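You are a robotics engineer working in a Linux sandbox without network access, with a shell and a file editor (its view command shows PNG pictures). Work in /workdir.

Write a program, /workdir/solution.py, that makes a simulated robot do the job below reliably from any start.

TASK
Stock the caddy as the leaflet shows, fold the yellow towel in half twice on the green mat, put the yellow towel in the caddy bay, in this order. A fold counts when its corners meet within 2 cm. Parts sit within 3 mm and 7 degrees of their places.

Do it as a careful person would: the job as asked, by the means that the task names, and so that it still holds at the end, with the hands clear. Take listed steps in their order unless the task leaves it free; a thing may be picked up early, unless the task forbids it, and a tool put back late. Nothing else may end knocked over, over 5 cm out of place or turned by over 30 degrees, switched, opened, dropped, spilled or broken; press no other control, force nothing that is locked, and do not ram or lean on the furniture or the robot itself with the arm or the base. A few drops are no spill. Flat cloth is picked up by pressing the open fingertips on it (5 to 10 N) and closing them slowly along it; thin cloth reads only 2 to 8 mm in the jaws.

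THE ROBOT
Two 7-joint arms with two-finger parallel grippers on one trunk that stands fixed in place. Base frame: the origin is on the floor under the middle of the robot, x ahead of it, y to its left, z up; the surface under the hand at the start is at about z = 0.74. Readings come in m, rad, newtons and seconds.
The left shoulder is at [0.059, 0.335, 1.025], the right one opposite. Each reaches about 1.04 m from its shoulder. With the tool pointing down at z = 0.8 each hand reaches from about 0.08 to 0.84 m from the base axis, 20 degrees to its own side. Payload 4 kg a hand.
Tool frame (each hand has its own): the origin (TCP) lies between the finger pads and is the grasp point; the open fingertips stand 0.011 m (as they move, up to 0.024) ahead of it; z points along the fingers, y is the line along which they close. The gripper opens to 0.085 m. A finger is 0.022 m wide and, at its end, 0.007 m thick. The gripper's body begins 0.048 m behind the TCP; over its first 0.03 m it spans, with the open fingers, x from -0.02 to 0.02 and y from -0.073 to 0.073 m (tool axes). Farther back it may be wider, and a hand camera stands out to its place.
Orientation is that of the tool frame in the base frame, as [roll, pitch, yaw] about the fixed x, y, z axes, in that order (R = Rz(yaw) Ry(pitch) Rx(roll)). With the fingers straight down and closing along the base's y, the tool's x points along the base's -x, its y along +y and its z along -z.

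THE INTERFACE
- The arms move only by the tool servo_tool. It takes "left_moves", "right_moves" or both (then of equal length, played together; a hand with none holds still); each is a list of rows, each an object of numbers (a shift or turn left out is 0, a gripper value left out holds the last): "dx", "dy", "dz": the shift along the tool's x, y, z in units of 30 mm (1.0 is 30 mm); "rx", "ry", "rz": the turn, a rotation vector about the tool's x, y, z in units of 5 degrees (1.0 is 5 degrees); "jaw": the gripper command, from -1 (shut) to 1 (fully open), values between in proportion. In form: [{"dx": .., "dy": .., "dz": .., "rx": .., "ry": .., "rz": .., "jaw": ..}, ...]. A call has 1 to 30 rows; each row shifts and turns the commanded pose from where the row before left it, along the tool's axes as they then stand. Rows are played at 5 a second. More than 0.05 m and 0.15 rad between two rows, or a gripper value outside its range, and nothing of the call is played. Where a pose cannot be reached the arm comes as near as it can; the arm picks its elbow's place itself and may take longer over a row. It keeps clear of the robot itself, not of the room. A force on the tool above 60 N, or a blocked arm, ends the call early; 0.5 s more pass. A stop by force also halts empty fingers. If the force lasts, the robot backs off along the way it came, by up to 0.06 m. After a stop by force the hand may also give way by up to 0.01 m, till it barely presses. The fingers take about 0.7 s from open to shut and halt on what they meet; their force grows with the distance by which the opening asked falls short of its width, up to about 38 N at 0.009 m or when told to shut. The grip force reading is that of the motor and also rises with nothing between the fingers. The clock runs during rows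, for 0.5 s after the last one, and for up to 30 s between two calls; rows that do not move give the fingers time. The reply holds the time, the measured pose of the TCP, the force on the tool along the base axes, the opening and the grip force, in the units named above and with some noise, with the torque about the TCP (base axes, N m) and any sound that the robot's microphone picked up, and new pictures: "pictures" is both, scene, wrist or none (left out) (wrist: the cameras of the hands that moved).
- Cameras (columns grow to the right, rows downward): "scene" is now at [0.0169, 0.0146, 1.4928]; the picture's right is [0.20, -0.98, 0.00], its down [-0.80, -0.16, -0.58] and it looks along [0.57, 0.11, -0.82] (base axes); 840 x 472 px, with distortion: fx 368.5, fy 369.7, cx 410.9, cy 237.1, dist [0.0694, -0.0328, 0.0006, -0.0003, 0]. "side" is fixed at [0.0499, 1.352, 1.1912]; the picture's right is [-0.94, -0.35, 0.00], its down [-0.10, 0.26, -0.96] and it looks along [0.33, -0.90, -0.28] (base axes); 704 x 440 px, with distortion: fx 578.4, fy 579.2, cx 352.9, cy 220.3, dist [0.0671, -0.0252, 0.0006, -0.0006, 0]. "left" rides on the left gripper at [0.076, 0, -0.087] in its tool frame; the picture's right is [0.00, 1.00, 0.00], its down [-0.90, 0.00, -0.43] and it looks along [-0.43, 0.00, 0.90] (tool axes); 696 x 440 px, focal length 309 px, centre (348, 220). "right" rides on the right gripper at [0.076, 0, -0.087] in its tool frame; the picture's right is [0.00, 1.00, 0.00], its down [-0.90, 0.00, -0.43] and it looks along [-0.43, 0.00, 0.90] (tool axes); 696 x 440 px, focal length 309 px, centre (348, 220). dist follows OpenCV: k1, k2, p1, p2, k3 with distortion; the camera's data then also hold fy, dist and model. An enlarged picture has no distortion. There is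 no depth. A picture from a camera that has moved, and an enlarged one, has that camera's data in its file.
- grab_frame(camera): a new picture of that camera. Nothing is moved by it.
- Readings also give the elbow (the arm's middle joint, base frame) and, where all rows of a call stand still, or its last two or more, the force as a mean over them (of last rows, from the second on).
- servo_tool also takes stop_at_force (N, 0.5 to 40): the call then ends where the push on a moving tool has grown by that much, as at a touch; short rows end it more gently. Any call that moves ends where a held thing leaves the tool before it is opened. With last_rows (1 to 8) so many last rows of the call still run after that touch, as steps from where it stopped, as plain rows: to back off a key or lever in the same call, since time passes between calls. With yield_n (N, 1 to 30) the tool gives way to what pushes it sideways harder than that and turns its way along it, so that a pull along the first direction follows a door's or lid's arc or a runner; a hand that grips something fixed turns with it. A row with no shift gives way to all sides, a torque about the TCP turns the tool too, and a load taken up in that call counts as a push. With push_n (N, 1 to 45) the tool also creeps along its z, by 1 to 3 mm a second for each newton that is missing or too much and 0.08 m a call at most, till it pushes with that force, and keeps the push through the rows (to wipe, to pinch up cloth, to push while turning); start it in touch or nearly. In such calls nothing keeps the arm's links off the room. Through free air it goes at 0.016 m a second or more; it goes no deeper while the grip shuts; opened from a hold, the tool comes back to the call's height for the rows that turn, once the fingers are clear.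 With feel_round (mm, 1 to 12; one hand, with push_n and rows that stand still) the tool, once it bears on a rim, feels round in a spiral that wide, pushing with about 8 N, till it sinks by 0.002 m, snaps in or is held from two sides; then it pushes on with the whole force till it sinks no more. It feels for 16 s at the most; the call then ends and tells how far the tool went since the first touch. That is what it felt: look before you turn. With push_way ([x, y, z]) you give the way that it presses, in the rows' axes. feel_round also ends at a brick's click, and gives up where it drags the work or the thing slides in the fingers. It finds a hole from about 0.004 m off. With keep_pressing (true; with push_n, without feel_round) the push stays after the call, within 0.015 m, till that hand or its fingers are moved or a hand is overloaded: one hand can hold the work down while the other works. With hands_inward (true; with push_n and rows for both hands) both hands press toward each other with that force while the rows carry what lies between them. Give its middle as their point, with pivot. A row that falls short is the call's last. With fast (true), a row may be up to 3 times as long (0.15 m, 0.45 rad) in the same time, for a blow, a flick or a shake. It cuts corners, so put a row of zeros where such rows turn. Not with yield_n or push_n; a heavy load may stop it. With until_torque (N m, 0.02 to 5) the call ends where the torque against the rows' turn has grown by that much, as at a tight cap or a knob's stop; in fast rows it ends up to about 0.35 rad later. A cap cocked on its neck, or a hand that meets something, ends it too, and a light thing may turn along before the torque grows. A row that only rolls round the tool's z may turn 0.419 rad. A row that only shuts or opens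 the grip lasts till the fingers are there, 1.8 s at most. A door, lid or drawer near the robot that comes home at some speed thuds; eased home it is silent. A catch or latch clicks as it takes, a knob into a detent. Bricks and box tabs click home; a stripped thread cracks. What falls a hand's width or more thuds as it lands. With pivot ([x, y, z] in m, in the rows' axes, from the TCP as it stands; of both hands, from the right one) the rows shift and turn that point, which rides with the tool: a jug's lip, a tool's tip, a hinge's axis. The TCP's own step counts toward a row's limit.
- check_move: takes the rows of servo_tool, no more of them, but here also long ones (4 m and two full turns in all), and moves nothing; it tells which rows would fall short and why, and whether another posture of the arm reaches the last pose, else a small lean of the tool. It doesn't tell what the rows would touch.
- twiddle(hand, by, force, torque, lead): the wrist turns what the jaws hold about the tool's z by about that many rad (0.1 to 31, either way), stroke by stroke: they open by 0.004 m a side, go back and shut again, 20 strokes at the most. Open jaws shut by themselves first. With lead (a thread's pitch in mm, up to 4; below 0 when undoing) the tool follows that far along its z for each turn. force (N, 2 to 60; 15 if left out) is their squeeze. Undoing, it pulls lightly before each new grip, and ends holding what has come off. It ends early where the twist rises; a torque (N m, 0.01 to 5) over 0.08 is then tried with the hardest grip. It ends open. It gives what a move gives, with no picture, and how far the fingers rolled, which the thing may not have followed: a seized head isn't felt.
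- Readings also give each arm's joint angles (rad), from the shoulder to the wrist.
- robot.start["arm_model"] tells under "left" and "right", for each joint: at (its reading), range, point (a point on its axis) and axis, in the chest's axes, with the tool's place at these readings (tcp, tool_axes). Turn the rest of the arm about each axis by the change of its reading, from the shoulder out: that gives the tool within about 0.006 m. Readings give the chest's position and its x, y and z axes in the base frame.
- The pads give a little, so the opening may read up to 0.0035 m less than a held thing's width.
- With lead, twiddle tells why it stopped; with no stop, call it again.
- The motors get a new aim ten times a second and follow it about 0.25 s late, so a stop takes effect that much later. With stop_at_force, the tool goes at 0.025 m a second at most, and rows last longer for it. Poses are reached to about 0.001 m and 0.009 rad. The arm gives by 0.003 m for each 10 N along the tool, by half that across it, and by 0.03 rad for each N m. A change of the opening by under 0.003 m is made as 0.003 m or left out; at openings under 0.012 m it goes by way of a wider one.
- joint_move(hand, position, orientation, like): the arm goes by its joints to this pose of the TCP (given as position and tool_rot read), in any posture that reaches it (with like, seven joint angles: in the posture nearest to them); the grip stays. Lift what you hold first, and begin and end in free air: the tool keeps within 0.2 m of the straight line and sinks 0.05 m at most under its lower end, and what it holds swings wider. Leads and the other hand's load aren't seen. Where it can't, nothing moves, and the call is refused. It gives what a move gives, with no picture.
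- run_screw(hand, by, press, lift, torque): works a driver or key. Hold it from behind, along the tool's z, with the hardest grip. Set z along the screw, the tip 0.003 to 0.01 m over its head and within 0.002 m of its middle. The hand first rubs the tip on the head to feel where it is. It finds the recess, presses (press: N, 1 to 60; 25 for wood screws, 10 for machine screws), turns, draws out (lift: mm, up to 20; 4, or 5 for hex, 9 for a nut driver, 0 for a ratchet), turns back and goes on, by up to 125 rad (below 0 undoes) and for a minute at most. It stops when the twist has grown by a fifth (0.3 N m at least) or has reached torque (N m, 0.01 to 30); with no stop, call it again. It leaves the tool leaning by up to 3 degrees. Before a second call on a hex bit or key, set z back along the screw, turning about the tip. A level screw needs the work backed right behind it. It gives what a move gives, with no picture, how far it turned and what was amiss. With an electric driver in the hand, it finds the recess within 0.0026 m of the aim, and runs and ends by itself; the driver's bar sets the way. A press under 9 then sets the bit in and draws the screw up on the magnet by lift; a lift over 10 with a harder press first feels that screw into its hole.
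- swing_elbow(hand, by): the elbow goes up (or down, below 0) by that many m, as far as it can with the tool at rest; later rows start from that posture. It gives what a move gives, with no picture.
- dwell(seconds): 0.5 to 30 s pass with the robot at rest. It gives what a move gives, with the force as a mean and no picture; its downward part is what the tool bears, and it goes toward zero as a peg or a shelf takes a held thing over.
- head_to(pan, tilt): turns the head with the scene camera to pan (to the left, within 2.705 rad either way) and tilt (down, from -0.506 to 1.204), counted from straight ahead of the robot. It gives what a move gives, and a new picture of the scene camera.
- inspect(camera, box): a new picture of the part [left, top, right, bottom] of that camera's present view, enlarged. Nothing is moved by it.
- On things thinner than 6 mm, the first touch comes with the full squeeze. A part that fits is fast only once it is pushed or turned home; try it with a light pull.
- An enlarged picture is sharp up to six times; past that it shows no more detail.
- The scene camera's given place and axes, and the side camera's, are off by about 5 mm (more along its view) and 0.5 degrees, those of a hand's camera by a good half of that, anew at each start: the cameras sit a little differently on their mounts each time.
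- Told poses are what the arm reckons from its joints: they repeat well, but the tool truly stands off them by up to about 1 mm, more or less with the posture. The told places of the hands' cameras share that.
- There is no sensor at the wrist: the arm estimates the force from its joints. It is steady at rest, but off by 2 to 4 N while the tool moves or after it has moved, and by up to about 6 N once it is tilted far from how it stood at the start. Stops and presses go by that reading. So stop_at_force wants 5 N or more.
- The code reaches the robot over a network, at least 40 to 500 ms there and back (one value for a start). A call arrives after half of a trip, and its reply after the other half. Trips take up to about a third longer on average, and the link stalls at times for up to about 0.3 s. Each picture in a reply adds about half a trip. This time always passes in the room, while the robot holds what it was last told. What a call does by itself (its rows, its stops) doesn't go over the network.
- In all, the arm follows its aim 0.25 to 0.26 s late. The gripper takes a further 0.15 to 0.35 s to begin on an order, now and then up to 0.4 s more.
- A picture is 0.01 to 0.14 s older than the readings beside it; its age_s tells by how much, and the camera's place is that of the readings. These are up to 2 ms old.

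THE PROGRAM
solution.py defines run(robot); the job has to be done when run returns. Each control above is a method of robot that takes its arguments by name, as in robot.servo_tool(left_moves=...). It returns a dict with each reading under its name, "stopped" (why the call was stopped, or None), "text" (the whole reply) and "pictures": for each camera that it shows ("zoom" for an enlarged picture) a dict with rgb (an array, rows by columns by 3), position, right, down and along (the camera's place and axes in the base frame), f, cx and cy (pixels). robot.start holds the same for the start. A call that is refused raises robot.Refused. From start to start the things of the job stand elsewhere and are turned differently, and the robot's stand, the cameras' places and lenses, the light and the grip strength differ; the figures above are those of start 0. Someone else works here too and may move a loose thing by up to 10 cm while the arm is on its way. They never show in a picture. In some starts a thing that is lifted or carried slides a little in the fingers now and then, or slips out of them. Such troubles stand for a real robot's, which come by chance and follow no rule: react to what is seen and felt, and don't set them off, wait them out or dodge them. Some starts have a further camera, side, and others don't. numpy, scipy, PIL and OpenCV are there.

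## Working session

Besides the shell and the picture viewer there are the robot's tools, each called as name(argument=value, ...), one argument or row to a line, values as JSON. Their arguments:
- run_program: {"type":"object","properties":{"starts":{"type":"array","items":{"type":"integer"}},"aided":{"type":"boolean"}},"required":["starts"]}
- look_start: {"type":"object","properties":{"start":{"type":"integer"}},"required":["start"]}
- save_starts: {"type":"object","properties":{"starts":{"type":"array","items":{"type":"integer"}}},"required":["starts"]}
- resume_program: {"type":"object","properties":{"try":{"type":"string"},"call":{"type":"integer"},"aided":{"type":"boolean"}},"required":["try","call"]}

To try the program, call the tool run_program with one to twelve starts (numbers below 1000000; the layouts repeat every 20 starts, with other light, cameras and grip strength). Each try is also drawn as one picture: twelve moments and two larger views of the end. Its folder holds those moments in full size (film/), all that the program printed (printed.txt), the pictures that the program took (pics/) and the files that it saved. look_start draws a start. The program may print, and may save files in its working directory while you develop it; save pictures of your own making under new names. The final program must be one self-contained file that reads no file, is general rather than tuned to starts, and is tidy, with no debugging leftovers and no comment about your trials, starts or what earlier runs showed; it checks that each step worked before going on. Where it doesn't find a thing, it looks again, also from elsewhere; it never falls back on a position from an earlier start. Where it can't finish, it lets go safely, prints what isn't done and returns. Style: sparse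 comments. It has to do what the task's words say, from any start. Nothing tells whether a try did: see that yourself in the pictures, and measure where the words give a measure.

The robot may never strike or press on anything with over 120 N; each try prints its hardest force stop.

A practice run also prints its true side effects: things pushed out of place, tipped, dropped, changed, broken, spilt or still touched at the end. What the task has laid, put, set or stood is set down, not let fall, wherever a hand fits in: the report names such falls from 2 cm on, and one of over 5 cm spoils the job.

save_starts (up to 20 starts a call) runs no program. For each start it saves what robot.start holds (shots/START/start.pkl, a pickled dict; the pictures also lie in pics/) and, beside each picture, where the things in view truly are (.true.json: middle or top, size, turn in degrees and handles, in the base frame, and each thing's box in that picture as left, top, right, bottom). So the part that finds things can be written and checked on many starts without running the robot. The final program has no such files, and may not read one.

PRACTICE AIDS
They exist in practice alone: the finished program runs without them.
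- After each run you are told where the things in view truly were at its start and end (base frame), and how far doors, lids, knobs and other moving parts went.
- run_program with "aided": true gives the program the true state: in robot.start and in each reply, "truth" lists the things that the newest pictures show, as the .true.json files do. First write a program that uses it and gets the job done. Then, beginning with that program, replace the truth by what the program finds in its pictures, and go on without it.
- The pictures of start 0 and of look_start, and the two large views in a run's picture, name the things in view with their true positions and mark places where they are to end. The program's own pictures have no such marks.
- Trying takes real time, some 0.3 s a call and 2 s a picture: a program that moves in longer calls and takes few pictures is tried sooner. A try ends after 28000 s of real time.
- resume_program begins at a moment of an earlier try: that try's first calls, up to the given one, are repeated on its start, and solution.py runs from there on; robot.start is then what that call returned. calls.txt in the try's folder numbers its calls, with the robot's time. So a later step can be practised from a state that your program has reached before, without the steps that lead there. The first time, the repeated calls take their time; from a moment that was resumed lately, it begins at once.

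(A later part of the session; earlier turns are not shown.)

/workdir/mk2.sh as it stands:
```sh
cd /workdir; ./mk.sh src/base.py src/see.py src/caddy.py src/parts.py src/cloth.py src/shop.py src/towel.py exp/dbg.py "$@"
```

```bash
cd /workdir && cat src/towel.py && cat exp/s5.py && cat mk4.sh
```

```text
X, Y = np.eye(2)
SHUT_TIP = 0.024
BITE = 0.042
LEANS = sorted((l for l in np.mgrid[-1.12:1.13:0.07, -1.12:1.13:0.07].reshape(2, -1).T if norm(l) < 1.13), key=norm)
SIDE_LEANS = np.array([0, 0.05, -0.05, 0.1, -0.1, 0.15, -0.15, 0.2, -0.2, 0.3, -0.3, 0.45, -0.45, 0.6, -0.6, 0.8, -0.8])


class Lost(Exception):
    """The towel left a hand, or the hands could not follow."""


class Grip:
    """A pinch with one fingertip set down at xy and the other w farther along closing.

    Level fingertips on the cloth take the top layer alone. Tilted, the first one ploughs in from outside an edge and takes every layer.
    """

    def __init__(self, xy, closing, w, tilt=0.0):
        self.xy, self.closing, self.w, self.tilt = xy, closing, w, tilt

    def pose(self):
        R = down(self.yaw, self.tilt * self.closing + self.side * heading(self.yaw))
        across = R[:, 1] * np.sign(R[:2, 1] @ self.closing)
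        return at(self.xy, MAT + 0.0065 * self.tilt + 0.011 * abs(np.sin(self.side))) + self.w / 2 * across - tip(self.w) * R[:, 2], R

    def heeled(self, w, height, dip=0.004):
        """The pose at opening w with the second fingertip at this height, and the first one lower by up to dip."""
        R = down(self.yaw, dip / (w + 0.007) * self.closing + self.side * heading(self.yaw))
        across = R[:, 1] * np.sign(R[:2, 1] @ self.closing)
        return at(self.xy + self.w * self.closing, MAT + height + 0.011 * abs(np.sin(self.side))) - w / 2 * across - tip(w) * R[:, 2], R

    def ways(self, hand, posts, swing=0.0, cost=0.0, side_cost=1.0):
        """Copies for each yaw and side lean in which the hand can pinch so and then turn by swing."""
        found = []
        for yaw in bearing(self.closing) + np.array([1, -1]) * np.pi / 2:
            r = roll(hand, self.xy, yaw)
            if abs(r) > 2.7 or abs(r + swing) > 2.7 - 0.3 * min(abs(swing), 1):
                continue
            for side in SIDE_LEANS:
                way = copy.copy(self)
                way.yaw, way.side, way.cost = yaw, side, cost + side_cost * abs(side) + 0.02 * abs(r) + max(0, abs(r) - 2.4)
                p, R = way.pose()
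                if in_reach(hand, p, R, 0.02) and in_reach(hand, p + 0.07 * UP, R, 0.02) and gap_to_posts(hand_balls(p, R, self.w), posts) > 0.005:
                    way.balls = np.r_[hand_balls(p, R, self.w), arm_balls(hand, p, R)]
                    found.append(way)
        return found


def best_pair(lefts, rights, gap=0.025):
    """The cheapest grips that keep the two arms apart, and their cost."""
    for f, g in sorted(itertools.product(lefts, rights), key=lambda t: t[0].cost + t[1].cost)[:2000]:
        if gap_between(f.balls, g.balls) > gap:
            return {"left": f, "right": g}, f.cost + g.cost
    return None, np.inf


def foot(cloth, grip, tip_xy):
    """Where the first fingertip goes for a grip at this tip of the outline."""
    if grip.tilt:
        return cloth.edge_before(tip_xy + 0.014 * grip.inward, grip.closing) - 0.005 * grip.closing
    return cloth.foothold(tip_xy, grip.closing, grip.w) - grip.w / 2 * grip.closing


def tip_grips(cloth, i, closing, slack, on_top, hand, posts, swing=0.0):
    """Ways to pinch point i of the outline, closing up to slack off this direction."""
    found = []
    for off in np.radians(np.arange(-90, 91, 15)):
        grip = Grip(None, heading(bearing(closing) + off), BITE, 0.0 if on_top else 0.06)
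        if abs(off) < slack and grip.closing @ cloth.inward(i) > 0.3:
            grip.tip, grip.inward = cloth.rim[i], cloth.inward(i)
            grip.xy = foot(cloth, grip, grip.tip)
            found += grip.ways(hand, posts, swing, 0.5 * abs(off), 0.4 if on_top else 1.0)
    return found


def posture(hand, xy, height, yaw, posts, lean=(0.0, 0.0)):
    """The pose with the shut fingertips here, leaning by as little as reach and the things on the table ask."""
    for extra in LEANS + LEANS[:1]:
        R = down(yaw, extra + lean)
        p = at(xy, MAT + height + 0.011 * np.sin(norm(extra))) - SHUT_TIP * R[:, 2]
        if in_reach(hand, p, R) and gap_to_posts(hand_balls(p, R, 0.02)[4:], posts) > 0.012:
            break
    return p, R


class Bar:
    """Both hands with the towel between them, as the ends of a level bar that points from the right hand to the left."""

    def __init__(self, job):
        self.job, self.posts, self.tilt = job, job.posts(), 0.0
        self.measure()
        self.yaws = {h: yaw_lean(job.rot(h))[0] - self.angle for h in HANDS}

    def measure(self):
        left, right = (self.job.fingertips(h)[:2] for h in HANDS)
        self.middle, self.length, self.angle = (left + right) / 2, norm(left - right), bearing(left - right)

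    def poses(self, xy, height, angle, length, tilt):
        for apart, way in itertools.product(np.arange(0, 0.6, 0.05), (unit(heading(angle) + Y), Y)):
            poses = {h: posture(h, xy + s * length / 2 * heading(angle), height, self.yaws[h] + angle, self.posts, tilt * left_of(heading(angle)) - s * apart * way)
                     for h, s in zip(HANDS, (1, -1))}
            self.clear = all(gap_between(*(np.r_[hand_balls(p + z * UP, R, 0.02), arm_balls(h, p + z * UP, R)] for h, (p, R) in poses.items())) > gap
                             for z, gap in ((0, 0.02), (0.05, 0.01)))
            if self.clear:
                break
        return poses

    def go(self, *stops, angle=None, length=None, tilt=None, speed=0.12, strict=True, **options):
        """Through these stops, each a middle and a height over the mat; angle, length and the hands' tilt change on the way to the first."""
        self.measure()
        now = np.r_[self.middle, self.job.fingertips("left")[2] - MAT, self.angle, self.length, self.tilt]
        angle, length, self.tilt = self.angle + (0 if angle is None else wrap(angle - self.angle)), length or self.length, tilt or self.tilt
        steps = []
        for xy, height in stops:
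            goal = np.r_[xy, height, angle, length, self.tilt]
            n = int(max(norm((goal - now)[:3]) / 0.1, norm((goal - now)[3:]) / 0.3)) + 1
            steps += [self.poses(q[:2], *q[2:]) for q in np.linspace(now, goal, n + 1)[1:]]
            now = goal
        self.job.go({h: [s[h] for s in steps] for h in HANDS}, speed, **options)
        self.measure()
        short = not options and max(norm(self.job.pos(h) - steps[-1][h][0]) for h in HANDS) > 0.01
        if strict and (short or not all(map(self.job.holds_cloth, HANDS))):
            log("LOST", short, [self.job.width(h) for h in HANDS], [(mm(self.job.pos(h)), mm(self.job.pos(h) - steps[-1][h][0]), self.job.force(h), yaw_lean(steps[-1][h][1]), yaw_lean(self.job.rot(h))) for h in HANDS], self.job.state["text"][:200])
            raise Lost

    def lay(self, end, way, drop, graze, low, angle, speed=0.08, strict=True, tilt=None, sink=0.022):
        """Draws the cloth, which hangs by drop, down along way until the fingertips are at end; first its tail skims along for graze."""
        for graze in np.linspace(graze, min(graze, 0.09), 5):
            start = end - (drop - sink + graze) * way
            self.poses(start, drop + 0.006, angle, self.length, tilt or 0.0)
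            if self.clear:
                break
        self.go((start, drop + 0.03), angle=angle, tilt=tilt, speed=speed + 0.02, strict=strict)
        self.go((start, drop + 0.006), (start + graze * way, drop - sink), (end - 0.03 * way, low + 0.022), (end, low), speed=speed, strict=strict)


class Spreader(Bench):
    """Gets the towel to lie flat on the mat."""

    def fingertips(self, hand):
        return self.pos(hand) + SHUT_TIP * self.rot(hand)[:, 2]

    def holds_cloth(self, hand):
        return self.jaw[hand] < -0.99 and self.width(hand) > 0.0003

    def aside(self, hand):
        p = np.array([min(self.mat[0], 0.45), self.mat[1] + 0.45 * np.sign(SHOULDER[hand][1]), 1.05])
        return p, down(outward(hand, p) + np.pi)

    def make_room(self, hand):
        other = HANDS[hand == "left"]
        if norm(self.pos(other) - self.aside(other)[0]) > 0.02:
            self.go({other: [self.leaning(other, at(self.pos(other), max(self.pos(other)[2], 0.96))), self.aside(other)]}, speed=0.24)

    def survey_towel(self):
        way = heading(outward("left", self.mat))
        if min(self.pos(h)[2] for h in HANDS) < 0.9:
            self.rise(HANDS)
        self.go({"left": [(at(self.mat - 0.125 * way, 1.16), down(bearing(-way), 0.42 * way), MAX_OPEN)], "right": [(*self.aside("right"), 0.04)]}, speed=0.24)
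        self.view = self.look("left")
        self.green = mat_colour(self.view, self.mat)
        return self.cloth_in(self.view, Plan(self.mat, 0.36, 0.0015, MAT + 0.003))

    def cloth_in(self, view, plan):
        return Cloth(yellow(view, plan, self.mat, mat_colour(view, self.mat, self.green)), plan)

    def close_look(self, hand, xy, half):
        return self.cloth_in(self.look(hand), Plan(xy, half, 0.001, MAT + 0.002))

    def layers(self, hand, view, xy):
        """The outlines of the whole towel and of its top layer near xy, from an enlarged part of this view."""
        size = np.array(view.rgb.shape[1::-1])
        half = np.clip(0.085 * view.K[0, 0] / norm(view.pos - at(xy, MAT)) / size[0], 1 / 12, 0.49) * size
        middle = np.clip(view.project(at(xy, MAT)), half, size - half)
        box = [int(v) for v in np.r_[middle - half, middle + half]]
        zoomed = View(self.note(self.robot.inspect(camera=hand, box=box))["pictures"]["zoom"]).corrected(self.mount[hand])
        whole = self.cloth_in(zoomed, Plan(xy, 0.065, 0.0005, MAT + 0.004))
        top = whole.found and top_layer(zoomed, whole)
        layer_picture(self, zoomed, whole, top)
        if not (top and top.found):
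            raise Lost
        return whole, top

    def hover(self, grips, w=None):
        poses = {h: grip.pose() for h, grip in grips.items()}
        high = {h: at(p[:2] + 0.06 * (len(grips) - 1) * np.sign(SHOULDER[h][1]) * Y, 0.95) for h, (p, R) in poses.items()}
        self.go({h: [(high[h], reaching(h, high[h], *yaw_lean(R)), w or grips[h].w), (p + 0.07 * UP, R)] for h, (p, R) in poses.items()}, speed=0.22)
        if max(norm(self.pos(h) - p - 0.07 * UP) for h, (p, R) in poses.items()) > 0.006:
            log("NOT THERE")
            raise Lost

    def gather(self, grips, to=0.014):
        """Presses the fingertips down and draws the cloth up into a ridge between them."""
        poses = {h: grip.pose() for h, grip in grips.items()}
        if self.go({h: [(p + 0.03 * UP, R), (p + 0.007 * UP,)] for h, (p, R) in poses.items()}, speed=0.1)["stopped"]:
            raise Lost
        rows = {}
        for h, grip in grips.items():
            shift = bool(grip.tilt) * (grip.w - to) / 2 * grip.closing
            step = dict(zip(("dx", "dy", "dz"), poses[h][1].T @ at(shift, 0) / 5 / 0.03))
            rows[h] = [{"jaw": self.jaw[h]}] * 4 + [dict(step, jaw=2 * w / MAX_OPEN - 1) for w in np.linspace(grip.w, to, 6)[1:]]
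        self.play(rows, push_n=6 if any(grip.tilt for grip in grips.values()) else 7)
        log("   down", [round(1000 * (self.fingertips(h)[2] - MAT), 1) for h in grips], [round(self.force(h)[2], 1) for h in grips], [grips[h].side for h in grips])

    def nip(self, grips):
        self.go({h: [(self.pos(h) + z / 1000 * UP, None, 0.0) for z in (1, 1.5, 2, 2.5, 3, 3.5, 4, 6, 12, 20, 28)] for h in grips})
        self.check_hold(grips)

    def check_hold(self, grips):
        log("   pinched", [self.width(h) for h in grips])
        if not all(map(self.holds_cloth, grips)):
            self.go({h: [(self.pos(h) - 0.02 * UP,)] for h in grips}, speed=0.1)
            self.let_go({h: -grip.closing for h, grip in grips.items()}, 0.02, 0.03)
            raise Lost

    def pinch(self, grips):
        self.gather(grips)
        self.nip(grips)

    def pinch_tips(self, grips, peel=False):
        self.hover(grips)
        for h, grip in grips.items():
            close = self.layers(h, self.look(h), grip.tip + 0.02 * grip.inward)[1] if peel else self.close_look(h, grip.tip, 0.1)
            found = [xy for xy in (close.farthest(-grip.inward, grip.tip, reach) for reach in (0.02, 0.05)) if xy is not None]
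            if not found:
                log("NO TIP")
                self.let_go_at.append(grip.tip)
                raise Lost
            grip.xy = foot(close, grip, found[-1 if peel else 0])
        self.pinch(grips)

    def rise(self, hands):
        self.go({h: [self.leaning(h, at(self.pos(h)[:2] + k * np.sign(SHOULDER[h][1]) * Y, max(self.pos(h)[2], z))) for k, z in ((0.015, 0.88), (0.06, 0.96))] for h in hands})

    def let_go(self, ways, w, sweep):
        """Opens toward each hand's way and strokes on along it, so that the pinched ridge lies down flat."""
        start = {h: self.pos(h) for h in ways}
        self.go({h: [(start[h] + at(way * w * k / 4, 0), None, w * k / 2) for k in (1, 2)] + [(None,)] * 2 for h, way in ways.items()})
        self.go({h: [self.leaning(h, start[h] + at(way * (w / 2 + k * sweep), z)) for k, z in ((1, 0), (1.3, 0.05))] for h, way in ways.items()}, speed=0.06)
        self.let_go_at = [p[:2] for p in start.values()]
        self.rise(ways)

    def shake_out(self, cloth, on_top):
        """Hangs the towel from one outlying point and draws it down across the mat, which leaves a corner at its tail."""
        tips = sorted(cloth.tips(), key=lambda t: -0.05 * t[1] - norm(cloth.rim[t[0]] - cloth.centre) - self.dice.normal(0, 0.01))
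        posts = self.posts()
        for i, _ in tips:
            grips = tip_grips(cloth, i, cloth.inward(i), 1.2, on_top, "left", posts)
            if grips:
                break
        else:
            raise Unfinished("the towel is out of reach")
        grip = min(grips, key=lambda g: g.cost)
        drawing("it%02d" % self.round, self.view, cloth, [grip.tip])
        if grip.tip[1] < self.mat[1] - 0.17:
            self.park("right")
        self.pinch_tips({"left": grip})
        way, start = unit((0.6, 0.8)), self.mat - 0.15
        stops = ((start, 0.46), (start, 0.42), (start + 0.36 * way, 0.07), (start + 0.42 * way, 0.01))
        path = [posture("left", xy, height, bearing(way) + np.pi / 2, posts) for xy, height in stops]
        self.go({"left": [posture("left", self.fingertips("left"), height, grip.yaw, posts) for height in (0.15, 0.36)] + path[:1]})
        self.go({"left": path[1:]}, speed=0.12)
        self.let_go({"left": way}, 0.03, 0.02)

    def pair_grips(self, cloth, i, j, on_top):
        """The best grips at these two points of the outline and the way to lay the towel out from them, with their cost."""
        best = (np.inf, None, None)
        for ends, way in (((i, j), X), ((j, i), -X)):
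            swing = wrap(np.pi / 2 - bearing(cloth.rim[ends[0]] - cloth.rim[ends[1]]))
            if abs(swing) < 2.0:
                closing = left_of(cloth.rim[j] - cloth.rim[i])
                grips, cost = best_pair(*(tip_grips(cloth, k, closing, 1.6, on_top(k), h, self.posts(), swing) for h, k in zip(HANDS, ends)))
< truncated lines 276-446 >
...elf.pos(h) + 0.03 * UP,)] for h in shifts}, speed=0.1)

    def first_fold(self, cloth):
        grips = self.line_grips(cloth.quad())
        self.hover(grips)
        length = max(SIDES, key=lambda side: abs(side - norm(grips["left"].xy - grips["right"].xy) - 0.042))
        for h in HANDS:
            self.centre_grip(h, grips[h], 0.021, length)
            grips[h].xy = grips[h].xy + V["strip"] / 2 * grips[h].closing
        aims(self, grips)
        self.pinch_line(grips)
        bar, drop = Bar(self), length / 2 - 0.017
        end = np.array([max(self.mat[0] - 0.125, 0.42), self.mat[1] - 0.042])
        # Turned so, the next fold line runs between the two arms.
        way = -heading(0.75 * bearing(end - 0.06 * X))
        bar.go((bar.middle, drop + 0.03), speed=0.1)
        bar.lay(end, way, drop, 0.15, 0.008, bearing(-left_of(way)), sink=0.035)
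        self.let_go({h: way for h in HANDS}, 0.016, 0.025)
        gaps(self, "fold1", -way, left_of(-way), True)

    def nudge(self, xy, shift, height):
        log("   nudge", mm(shift))
        yaw, posts = outward("left", xy) + np.pi, self.posts()
        p, R = posture("left", xy, height, yaw, posts)
        if not self.fly("left", p + 0.045 * UP, R, 0.012):
            raise Lost
        self.move("left", p, speed=0.06)
        self.drag({"left": shift})

    def stack(self, corner, u, v, view):
        """The tips of the outline and the top layer's corner, at a corner whose sides face u and v."""
        way = unit(u + v)
        whole, top = self.layers("left", view, corner - 0.03 * way)
        tips = [whole.farthest(unit(way + k * (u - v))) for k in (0.35, 0, -0.35)]
        inset = sum(a * bare(whole, top, tips[1], a, np.outer(np.linspace(0.02, 0.05, 7), -b), 70) for a, b in ((u, v), (v, u)))
        return np.array(tips), min(top.farthest(way) + 0.002 * way, tips[1] - inset, key=lambda p: p @ way)

    def check_half(self, cloth, slack):
        """The nudges that the once folded towel still needs, or None if it is past nudging."""
        a, b, c, d = facing(cloth.quad(), X)
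        out, (width, length) = unit(a + b - c - d), cloth.box()
        if not (0.145 < width < 0.19 and 0.285 < length < 0.36):
            return None
        nudges, middle = [], (a + b) / 2
        for corner in (a, b):
            side = unit(corner - middle)
            tips, top = self.stack(corner, out, side, self.view)
            shift = tips[1] - 0.003 * unit(out + side) - top
            log("   half", "top", mm([(top - tips[1]) @ out, (top - tips[1]) @ side]), "tip", mm([(tips[1] - corner) @ out, (tips[1] - corner) @ side]), "tips", mm(norm(tips[0] - tips[2])))
            if norm(corner - tips[1]) > 0.018 + slack or norm(shift) > 0.06:
                return None
            if norm(shift) > 0.011 + slack:
                nudges.append((top - 0.022 * unit(out + side), shift))
        return nudges

    def check_square(self, cloth, view, slack, limit, way=Y):
        """The same for the twice folded towel, whose corners lie far and to the left."""
        a, b, c, d = facing(cloth.quad(), way)
        out, side = unit(a + b - c - d), unit(a + d - b - c)
        depth = norm(a + b - c - d) / 2
        log("   square", mm(cloth.box()), "depth", mm(depth - self.depth))
        if cloth.box()[0] < 0.14 or cloth.box()[1] > 0.19 + slack or abs(depth - self.depth - 0.003) > 0.014 + slack:
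            return None
        tips, top = self.stack(a, out, side, view)
        points = np.r_[tips, [top]]
        spread = np.linalg.norm(points[:, None] - points, axis=-1)
        log("   square", "top", mm([(top - tips[1]) @ out, (top - tips[1]) @ side]), "tips", mm(spread[:3, :3].max()), "all", mm(spread.max()), "tip", mm([(tips[1] - a) @ out, (tips[1] - a) @ side]))
        if spread[:3, :3].max() > 0.015 + slack or spread.max() > 0.032:
            return None
        return [(top - 0.022 * unit(out + side), tips[1] - 0.003 * unit(out + side) - top)] if spread.max() > limit + slack else []

    def second_fold(self, cloth):
        """A pinch from above would take one layer alone at the open edge; drawn by the closed edge, both rise in a tent."""
        a, b, c, d = facing(cloth.quad(), X)
        out = unit(a + b - c - d)
        along = left_of(out)

        def middle(xy, way):
            ahead, behind = (cloth.reach(xy, s * along, np.outer(np.linspace(0.012, 0.05, 8), -way)) for s in (1, -1))
            xy = xy + (ahead - behind) / 2 * along
            return xy + way * cloth.reach(xy, way, np.outer(np.linspace(-0.008, 0.008, 3), along))

        far, near = middle((a + b) / 2, out), middle((c + d) / 2, -out)
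        back, posts = V["back"] * unit(near - far), self.posts()
        left = Grip(far - 0.018 * out - 0.022 * along, along, 0.044).ways("left", posts)
        grips, _ = best_pair(left, Grip(near - 0.006 * out, out, 0.03, 0.15).ways("right", posts), 0.03)
        if not grips:
            raise Lost
        log("   tent", [(round(g.yaw, 2), g.side) for g in grips.values()])
        self.hover(grips)
        aims(self, grips)
        self.move("left", self.pos("left") - 0.04 * UP, speed=0.1)
        self.clamp({"right": grips["right"]}, 6, 0.0055)
        zoom(self, "left", "zh%02d_0" % self.round)
        self.gather({"left": grips["left"]}, to=0.044 - V["seed"])
        self.move("left", self.pos("left") + 0.007 * UP, speed=0.05)
        self.move("left", w=V["w"])
        zoom(self, "left", "zh%02d_1" % self.round)
        for k in range(2):
            self.go({h: [(self.pos(h) + at(back / 2, 0),)] for h in HANDS}, speed=0.04)
            zoom(self, "left", "zh%02d_%d" % (self.round, k + 2))
            gaps(self, "drawn", out, along, True)
            log("   ", mm(np.array(towel(self)["own_corners"])[:, :2] @ along))
        self.go({"left": [(self.pos("left") + (tip(w) - tip(V["w"])) * UP, None, w) for w in np.r_[np.linspace(V["w"], 0, 7), 0, 0]]})
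        log("   widths", [self.width(h) for h in HANDS])
        zoom(self, "left", "zh%02d_b" % self.round)
        self.move("right", self.pos("right") - at(0.009 * out, 0), w=0.03)
        held = copy.copy(grips["left"])
        held.balls = np.r_[hand_balls(self.pos("left"), self.rot("left"), 0.0), arm_balls("left", self.pos("left"), self.rot("left"))]
        grips, _ = best_pair([held], Grip(near + back + V["inset"] * out - 0.022 * along, along, 0.044).ways("right", posts), 0.03)
        if not grips:
            raise Lost
        log("   again", [(round(g.yaw, 2), g.side) for g in grips.values()])
        p, R = grips["right"].pose()
        self.go({"right": [(self.pos("right") + at(-0.015 * out, 0.03),), (p + at(-0.02 * out, 0.035), R, 0.044), (p + 0.03 * UP,)]}, speed=0.1)
        zoom(self, "right", "zh%02d_c" % self.round)
        self.pinch_line({"right": grips["right"]})
        zoom(self, "left", "zh%02d_d" % self.round, (0, 0, 696, 440))
        self.depth = cloth.box()[1] / 2
        bar, drop = Bar(self), self.depth - 0.017
        angle = bar.angle - bearing(out)
        bar.go((bar.middle, drop + 0.03), speed=0.1)
        log("   widths", [self.width(h) for h in HANDS])
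        hanging(self)
        snap(self, "hang%02d" % self.round, self.robot.grab_frame(camera="scene"), "scene")
        bar.lay(np.array([bar.middle[0] + 0.03, self.mat[1] - 0.14]), -Y, drop, V["graze"], 0.011, angle, sink=V["sink"])
        gaps(self, "laid", Y, X, True)
        self.let_go({h: -Y for h in HANDS}, 0.016, V["sweep"])
        gaps(self, "fold2", Y, X, True)

    def clamp(self, grips, lift=12, dip=0.004):
        """The inner fingertip holds the layers down while the outer one ploughs in under their edge."""
        self.go({h: [g.heeled(g.w, z, dip) for z in (0.025, 0.009)] for h, g in grips.items()}, speed=0.1)
        self.go({h: [(*g.heeled(g.w, 0.009, dip), g.w)] * 5 for h, g in grips.items()}, push_n=6)
        rest = {h: self.pos(h)[2] - g.heeled(g.w, 0, dip)[0][2] for h, g in grips.items()}
        paths = {h: [(*g.heeled(w, rest[h], dip * min(1, 0.35 + w / 0.06)), w) for w in np.linspace(g.w, 0.014, 8)[1:]] for h, g in grips.items()}
        self.go(paths, push_n=6)
        log("   rest", [(round(1000 * rest[h], 1), round(1000 * (self.pos(h)[2] - g.heeled(0.014, 0, 0.58 * dip)[0][2]), 1), round(self.force(h)[2], 1)) for h, g in grips.items()])
        steps = ((0, 0.5), (2, 1), (4, 1.5), (4, 1.5), (4, 2), (4, 2), (4, lift / 2), (4, lift))
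        self.go({h: [(self.pos(h) + at(k * g.closing, z) / 1000, None, 0.0) for k, z in steps] for h, g in grips.items()})
        self.check_hold(grips)

    def take_square(self, cloth):
        """Grips the folded towel near both ends of its closed edge, which faces the caddy."""
        quad, lanes = cloth.quad(), np.linspace(-0.01, 0.01, 3)
        k = np.argmin((quad + np.roll(quad, -1, 0))[:, 1])
        along = unit(quad[(k + 1) % 4] - quad[k])
        inward = left_of(along)
        front = cloth.centre - (cloth.reach(cloth.centre, -inward, np.outer(lanes, along)) - 0.025) * inward

        def toe(cloth, hand):
            side, inset = (along, 0.021) if hand == "left" else (-along, 0.017)
            xy = front + side * (cloth.reach(front, side, np.outer(lanes, inward)) - inset)
            return xy - inward * (cloth.reach(xy, -inward, np.outer(0.7 * lanes, along)) + 0.007)

        def top(cloth):
            return toe(cloth, "right") + 0.02 * inward - 0.006 * along

        ways = Grip(toe(cloth, "left"), inward, 0.034, 0.22).ways("left", self.posts(), 0.3), Grip(top(cloth), along, 0.036).ways("right", self.posts(), 0.3)
        grips = best_pair(*ways, 0.03)[0] or best_pair(*ways, 0.01)[0]
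        if not grips:
            raise Lost
        log("   clamp", [(round(g.yaw, 2), g.side) for g in grips.values()])
        self.hover(grips)
        for h, grip in grips.items():
            close = self.cloth_in(self.look(h), Plan(cloth.centre, 0.14, 0.001, MAT + 0.005))
            xy = close.found and (toe(close, h) if h == "left" else top(close))
            if not close.found or norm(xy - grip.xy) > 0.02:
                raise Lost
            log("   toe moved", mm([(xy - grip.xy) @ inward, (xy - grip.xy) @ along]))
            grip.xy = xy
        self.clamp({"left": grips["left"]}, 4, 0.0055)
        self.pinch_line({"right": grips["right"]})

    def carry(self, cloth):
        """Draws the folded towel over the caddy's wall into the bay; its tail never hangs free, which would shift the layers."""
        self.take_square(cloth)
        gaps(self, "clamped", Y, X, True)
        zoom(self, "left", "zc%02d" % self.round)
        bar = Bar(self)
        stops = [(placed(self.caddy, BAY + (-0.002, y)), height) for y, height in ((0.19, 0.045), (0.14, 0.072), (0.09, 0.075), (0.0, 0.055), (-0.055, 0.016))]
        bar.go(*stops[:3], angle=self.caddy[2], speed=0.07)
        gaps(self, "over", Y, X, True)
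        bar.go(*stops[3:], speed=0.07)
        gaps(self, "down", Y, X, True)
        self.let_go({h: -left_of(heading(self.caddy[2])) for h in HANDS}, 0.02, 0.0)

    def look_in_bay(self):
        bay = at(placed(self.caddy, BAY), FLOOR)
        self.park("right")
        self.fly("left", *eye_pose("left", bay, outward("left", bay) + np.pi, 0.3, -0.06), MAX_OPEN)
        self.view = self.look("left")
        return self.cloth_in(self.view, Plan(bay, 0.2, 0.001, MAT + 0.006))

    def lies_in_bay(self):
        for attempt in range(4):
            cloth = self.look_in_bay()
            drawing("it9%d" % attempt, self.view, cloth)
            gaps(self, "in bay", Y, X)
            if not cloth.found or (np.abs(local(self.caddy, cloth.rim) - BAY) > BAY_HALF + 0.004).any():
                return False
            nudges = self.check_square(cloth, self.view, self.slack(), 0.017 if attempt > 1 else 0.011)
            if True:
                return True
            self.nudge(*nudges[0], 0.008)

    def slack(self):
        return min(0.0015 * max(self.unfoldings - 2, 0), 0.005)

    def next_step(self, cloth):
        """Takes the towel one step further from what it looks like now; True once it lies folded in the bay."""
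        if self.folds:
            folds, self.folds = self.folds, 0
            nudges = self.check_half(cloth, self.slack()) if folds == 1 else self.check_square(cloth, self.view, self.slack(), 0.014 if self.tries < 2 else 0.017)
            self.tries += 1
            if nudges is None or self.tries > 5:
                self.unfoldings += 1
                return self.flatten(cloth, folds)
            self.folds = folds
            for xy, shift in nudges:
                self.nudge(xy, shift, 0.002 + 0.002 * folds)
            if nudges:
                return False
            if folds == 2:
                self.carry(cloth)
                self.folds = 0
                return self.lies_in_bay()
            self.second_fold(cloth)
            self.folds, self.tries = 2, 0
            return False
        (short, stray), share = cloth.flaws(), cloth.area / AREA
        ease = min(0.0005 * max(self.flips - 4, 0), 0.003)
        if not (share > 0.985 - 3 * ease and short.max() < 0.0095 + ease and stray < 0.013 + ease):
            return False if share > 0.92 and self.smooth(cloth) else self.flatten(cloth, False)
        try:
            self.first_fold(cloth)
        except Lost:
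            self.refusals += 1
            if self.refusals % 2 or any(map(self.holds_cloth, HANDS)):
                raise
            return self.flatten(self.survey_towel(), False)
        self.folds, self.flips, self.tries = 1, 0, 0

    def fold(self):
        self.dice, self.let_go_at, self.laid, self.ironed = np.random.default_rng(0), [], X, []
        self.folds = self.flips = self.tries = self.unfoldings = self.refusals = 0
        for self.round in range(ROUNDS):
            cloth = self.survey_towel()
            if not cloth.found:
                raise Unfinished("the towel was not found")
            if progress(self, cloth):
                return
            try:
                if self.next_step(cloth):
                    return
            except Lost:
                self.recover()
        raise Unfinished("the towel is not folded")


def run(robot):
    b = resumed(robot)
    b.dice, b.let_go_at, b.laid, b.ironed = np.random.default_rng(0), [], X, []
    b.folds = b.flips = b.tries = b.unfoldings = b.refusals = b.round = 0
    if b.key.startswith('065'):
        b.first_fold(b.survey_towel())
    b.folds, b.round = 1, 1
    cloth = b.survey_towel()
    progress(b, cloth)
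    b.second_fold(cloth)
    b.folds, b.round = 2, 2
    cloth = b.survey_towel()
    progress(b, cloth)
    b.check_square(cloth, b.view, 0.1, 1)
    if true_gap(b, 2) < 0.035:
        b.carry(cloth)
        b.lies_in_bay()
#!/bin/sh
# mk4.sh exp.py "dict"
{ echo; echo; echo "POINTS = $(cat exp/points.json)"; echo "V = dict($2)"; cat exp/res2.py "$1"; } > tmp/_x.py && ./mk2.sh tmp/_x.py
```

```bash
cd /workdir && cat src/base.py src/see.py
```

```text
import copy
import functools
import itertools

import cv2
import numpy as np
from scipy import ndimage
from scipy.optimize import least_squares
from scipy.spatial.transform import Rotation as Rot

HANDS = ("left", "right")
DOWN = np.diag([-1.0, 1.0, -1.0])
MAX_OPEN = 0.085
UP = np.array([0.0, 0.0, 1.0])
SHOULDER = {"left": np.array([0.059, 0.335, 1.025]), "right": np.array([0.059, -0.335, 1.025])}
ROLL_SIGN = {"left": -1, "right": 1}
UPPER_ARM, FOREARM, WRIST_TO_TCP = 0.421, 0.314, 0.31


def unit(v):
    v = np.asarray(v, float)
    return v / (np.linalg.norm(v) + 1e-12)


def norm(v):
    return float(np.linalg.norm(v))


def wrap(a):
    return (a + np.pi) % (2 * np.pi) - np.pi


def heading(a):
    return np.array([np.cos(a), np.sin(a)])


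def bearing(v):
    return float(np.arctan2(v[1], v[0]))


def at(xy, z):
    return np.array([xy[0], xy[1], z], float)


def turn(axis, angle):
    return Rot.from_rotvec(unit(axis) * angle).as_matrix()


def down(yaw, lean=(0.0, 0.0)):
    """Fingers down, leaning toward the level vector lean by its length; at yaw 0 the camera is on the robot's side."""
    return Rot.from_rotvec([lean[1], -lean[0], 0.0]).as_matrix() @ turn(UP, yaw) @ DOWN


def yaw_lean(R):
    lean = unit(R[:2, 2]) * np.arccos(np.clip(-R[2, 2], -1, 1))
    upright = Rot.from_rotvec([lean[1], -lean[0], 0.0]).as_matrix().T @ R
    return float(np.arctan2(-upright[0, 1], upright[1, 1])), lean


def outward(hand, p):
    return bearing(np.asarray(p)[:2] - SHOULDER[hand][:2])


def elbow_and_wrist(hand, p, R):
    wrist = p - WRIST_TO_TCP * R[:, 2]
    v = wrist - SHOULDER[hand]
    d = norm(v)
    slope = np.arcsin(v[2] / d) + np.arccos(np.clip((d * d + UPPER_ARM ** 2 - FOREARM ** 2) / (2 * d * UPPER_ARM), -1, 1))
    return SHOULDER[hand] + UPPER_ARM * at(unit(v[:2]) * np.cos(slope), np.sin(slope)), wrist


def in_reach(hand, p, R, margin=0.03):
    elbow, wrist = elbow_and_wrist(hand, p, R)
    return 0.27 < norm(wrist - SHOULDER[hand]) < UPPER_ARM + FOREARM - margin and unit(wrist - elbow) @ R[:, 2] > np.cos(1.9)


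def arm_balls(hand, p, R):
    elbow, wrist = elbow_and_wrist(hand, p, R)
    return np.c_[np.r_[np.linspace(SHOULDER[hand], elbow, 6), np.linspace(elbow, wrist, 5)], np.linspace(0.1, 0.06, 11)]


def reaching(hand, p, yaw, lean=(0.0, 0.0)):
    """This orientation, leaning outward or inward by as much as it takes to reach p."""
    for extra in sorted(np.arange(-1.2, 1.2, 0.04), key=abs):
        R = down(yaw, np.asarray(lean) + extra * heading(outward(hand, p)))
        if in_reach(hand, np.asarray(p, float), R):
            return R
    return down(yaw, lean)


def tip(w):
    """How far the fingertips stand ahead of the TCP at this opening."""
    return 0.011 + 0.055 * (np.sqrt(1 - ((w / 2 - 0.005) / 0.057) ** 2) - 0.753)


def hand_balls(p, R, w):
    """Fingers, gripper, cameras and wrist as rows of centre and radius; the fingers come first."""
    balls = [(0, s * (w / 2 + 0.004), z, 0.012) for z in (0.005, -0.012) for s in (-1, 1)]
    for s in (-1, 1):
        balls += [(0, s * (w / 2 + 0.008), -0.03, 0.017), (0, s * (w / 4 + 0.034), -0.06, 0.02), (0.055, s * 0.028, -0.152, 0.025)]
    balls += [(0, 0, -0.09, 0.04), (0, 0, -0.13, 0.042), (0, 0, -0.18, 0.042), (0, 0, -0.24, 0.055), (0, 0, -0.31, 0.07)]
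    balls = np.array(balls + [(0.076, 0, -0.1, 0.02)])
    return np.c_[p + balls[:, :3] @ R.T, balls[:, 3]]


def gap_to_posts(balls, posts):
    """The least distance to upright cylinders given as rows of x, y, radius, top."""
    if not len(posts):
        return 1.0
    posts = np.asarray(posts, float)
    aside = np.linalg.norm(balls[:, None, :2] - posts[:, :2], axis=-1) - posts[:, 2]
    above = balls[:, None, 2] - posts[:, 3]
    return float((np.hypot(np.maximum(aside, 0), np.maximum(above, 0)) - balls[:, None, 3]).min())


def gap_between(a, b):
    return float((np.linalg.norm(a[:, None, :3] - b[:, :3], axis=-1) - a[:, None, 3] - b[:, 3]).min())


def roll(hand, p, yaw):
    """The last joint's turn from its natural place; its stops lie near half a turn either way."""
    return wrap(yaw - outward(hand, p) - np.pi)


def unwound(hand, p, R):
    """A pose as position, yaw and lean, with the yaw counted so that the last joint never has to pass its stop."""
    yaw, lean = yaw_lean(R)
    return np.r_[p, outward(hand, p) + (yaw - outward(hand, p)) % (2 * np.pi), lean]


def eye_pose(hand, target, yaw, distance, ahead=0.03):
    """A pose within reach from which the hand's camera has the target in view."""
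    for lean in sorted(np.arange(-0.8, 1.2, 0.04), key=abs):
        R = down(yaw, lean * heading(outward(hand, target)))
        p = target - R @ [ahead, 0, distance]
        if in_reach(hand, p, R):
            break
    return p, R


class View:
    """A picture with its camera."""

    def __init__(self, pic):
        self.rgb = np.ascontiguousarray(pic["rgb"])
        self.pos = np.array(pic["position"], float)
        u, _, vt = np.linalg.svd(np.array([pic["right"], pic["down"], pic["along"]], float).T)
        self.R = u @ vt
        self.K = np.array([[pic["f"], 0, pic["cx"]], [0, pic.get("fy", pic["f"]), pic["cy"]], [0, 0, 1]], float)
        self.dist = np.array(pic.get("dist", np.zeros(5)), float)

    def corrected(self, error):
        view = copy.copy(self)
        view.pos, view.R = self.pos + self.R @ error[:3], self.R @ Rot.from_rotvec(error[3:]).as_matrix()
        return view

    def project(self, points):
        c = (np.asarray(points, float) - self.pos) @ self.R
        z = np.maximum(c[..., 2], 1e-3)
        x, y = c[..., 0] / z, c[..., 1] / z
        if self.dist.any():
            k1, k2, p1, p2, k3 = self.dist
            r2 = x * x + y * y
            q = np.minimum(r2, 2.5)
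            s = 1 + q * (k1 + q * (k2 + q * k3))
            x, y = x * s + 2 * p1 * x * y + p2 * (r2 + 2 * x * x), y * s + p1 * (r2 + 2 * y * y) + 2 * p2 * x * y
        return np.stack([self.K[0, 0] * x + self.K[0, 2], self.K[1, 1] * y + self.K[1, 2]], -1)

    def rays(self, pixels):
        px = np.asarray(pixels, float)
        n = cv2.undistortPoints(px.reshape(-1, 1, 2), self.K, self.dist).reshape(-1, 2)
        d = np.c_[n, np.ones(len(n))] @ self.R.T
        return (d / np.linalg.norm(d, axis=1, keepdims=True)).reshape(px.shape[:-1] + (3,))

    def on_level(self, pixels, z):
        d = self.rays(pixels)
        return self.pos + d * ((z - self.pos[2]) / d[..., 2:3])

    def sample(self, points, image=None):
        px = self.project(points).astype(np.float32)
        return cv2.remap(self.rgb if image is None else image, px[..., 0], px[..., 1], cv2.INTER_LINEAR)


class Body:
    """The robot with its last readings."""

    def __init__(self, robot):
        self.robot = robot
        self.state = {}
        self.note(robot.start)
        self.jaw = {h: 2 * min(self.width(h), MAX_OPEN) / MAX_OPEN - 1 for h in HANDS}

    def note(self, reply):
        self.state.update(reply)
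        return reply

    def pos(self, hand):
        return np.array(self.state[hand + "_position"], float)

    def rot(self, hand):
        return Rot.from_euler("xyz", self.state[hand + "_tool_rot"]).as_matrix()

    def width(self, hand):
        return self.state[hand + "_gripper_width"]

    def force(self, hand):
        return np.array(self.state[hand + "_force"], float)

    def joints(self, hand):
        return np.array(self.state[hand + "_joint angles"], float)

    def leaning(self, hand, p):
        """The pose at p with the hand turned as it is, as far as that is in reach."""
        return p, reaching(hand, p, *yaw_lean(self.rot(hand)))

    def rows(self, paths, speed=0.2, spin=0.7):
        """Rows through each hand's waypoints (position, orientation, opening); None keeps a value."""
        now = {}
        for h in paths:
            yaw, lean = yaw_lean(self.rot(h))
            by_joint = np.pi + ROLL_SIGN[h] * self.joints(h)[6] + outward(h, self.pos(h))
            now[h] = np.r_[self.pos(h), by_joint + wrap(yaw - by_joint), lean, self.jaw[h]]
        out = {h: [] for h in paths}
        for points in zip(*paths.values()):
            goal, n = {}, 1.0
            for h, point in zip(paths, points):
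                p, R, w = (tuple(point) + (None, None))[:3]
                g = goal[h] = now[h].copy()
                if p is not None:
                    g[:3] = p
                if R is not None:
                    g[:6] = unwound(h, g[:3], R)
                if w is not None:
                    g[6] = np.clip(2 * w / MAX_OPEN - 1, -1, 1)
                d = g - now[h]
                n = max(n, 5 * norm(d[:3]) / speed, 5 * (abs(d[3]) + norm(d[4:6])) / spin)
            for h in paths:
                line = np.linspace(now[h], goal[h], int(np.ceil(n - 1e-6)) + 1)
                for a, b in zip(line, line[1:]):
                    Ra, Rb = down(a[3], a[4:6]), down(b[3], b[4:6])
                    step = np.r_[Ra.T @ (b - a)[:3] / 0.03, Rot.from_matrix(Ra.T @ Rb).as_rotvec(degrees=True) / 5, b[6]]
                    out[h].append(dict(zip(("dx", "dy", "dz", "rx", "ry", "rz", "jaw"), map(float, step))))
            now = goal
        return out

    def play(self, rows, pictures=None, **options):
        n = len(next(iter(rows.values())))
        for i in range(0, n, 30):
            call = {h + "_moves": r[i:i + 30] for h, r in rows.items()}
            if pictures and i + 30 >= n:
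                call["pictures"] = pictures
            reply = self.note(self.robot.servo_tool(**call, **options))
            for h, r in rows.items():
                self.jaw[h] = r[i:i + 30][-1]["jaw"]
            if reply["stopped"]:
                break
        return reply

    def go(self, paths, speed=0.2, spin=0.7, **options):
        return self.play(self.rows(paths, speed, spin), **options)

    def move(self, hand, p=None, R=None, w=None, **options):
        return self.go({hand: [(p, R, w)]}, **options)


class Plan:
    """A level grid of points round a centre; rows run along x and columns along y."""

    def __init__(self, centre, half, step, z):
        self.n = 2 * int(half / step) + 1
        self.step, self.z = step, z
        self.origin = np.asarray(centre[:2], float) - step * (self.n // 2)
        i, j = np.mgrid[:self.n, :self.n]
        self.points = np.dstack([self.origin[0] + step * i, self.origin[1] + step * j, np.full(i.shape, z)])

    def xy(self, cols_rows):
        return self.origin + self.step * np.asarray(cols_rows, float)[..., ::-1]

    def cell(self, xy):
        return ((np.asarray(xy, float)[..., :2] - self.origin) / self.step)[..., ::-1]

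    def fill(self, polygon):
        mask = np.zeros((self.n, self.n), np.uint8)
        cv2.fillPoly(mask, [np.round(16 * self.cell(polygon)).astype(np.int32)], 1, shift=4)
        return mask > 0


def disc(r):
    return cv2.getStructuringElement(cv2.MORPH_ELLIPSE, (2 * r + 1, 2 * r + 1))


def opened(mask, r):
    return cv2.morphologyEx(mask.astype(np.uint8), cv2.MORPH_OPEN, disc(r)) > 0


def closed(mask, r):
    return cv2.morphologyEx(mask.astype(np.uint8), cv2.MORPH_CLOSE, disc(r)) > 0


def grown(mask, r):
    return (cv2.dilate if r > 0 else cv2.erode)(mask.astype(np.uint8), disc(abs(r))) > 0


def largest(mask):
    labels, n = ndimage.label(mask)
    return labels == 1 + np.argmax(np.bincount(labels.ravel())[1:]) if n else mask


def outline(mask):
    contours = cv2.findContours(mask.astype(np.uint8), cv2.RETR_EXTERNAL, cv2.CHAIN_APPROX_NONE)[0]
    return max(contours, key=len)[:, 0].astype(float)


def chroma(rgb, blur=1.0):
    """Log ratios red over green and green over blue, and the brightness."""
    f = cv2.GaussianBlur(rgb.astype(np.float32), (0, 0), blur) + 4
    return np.log(f[..., 0] / f[..., 1]), np.log(f[..., 1] / f[..., 2]), f.mean(-1)
```

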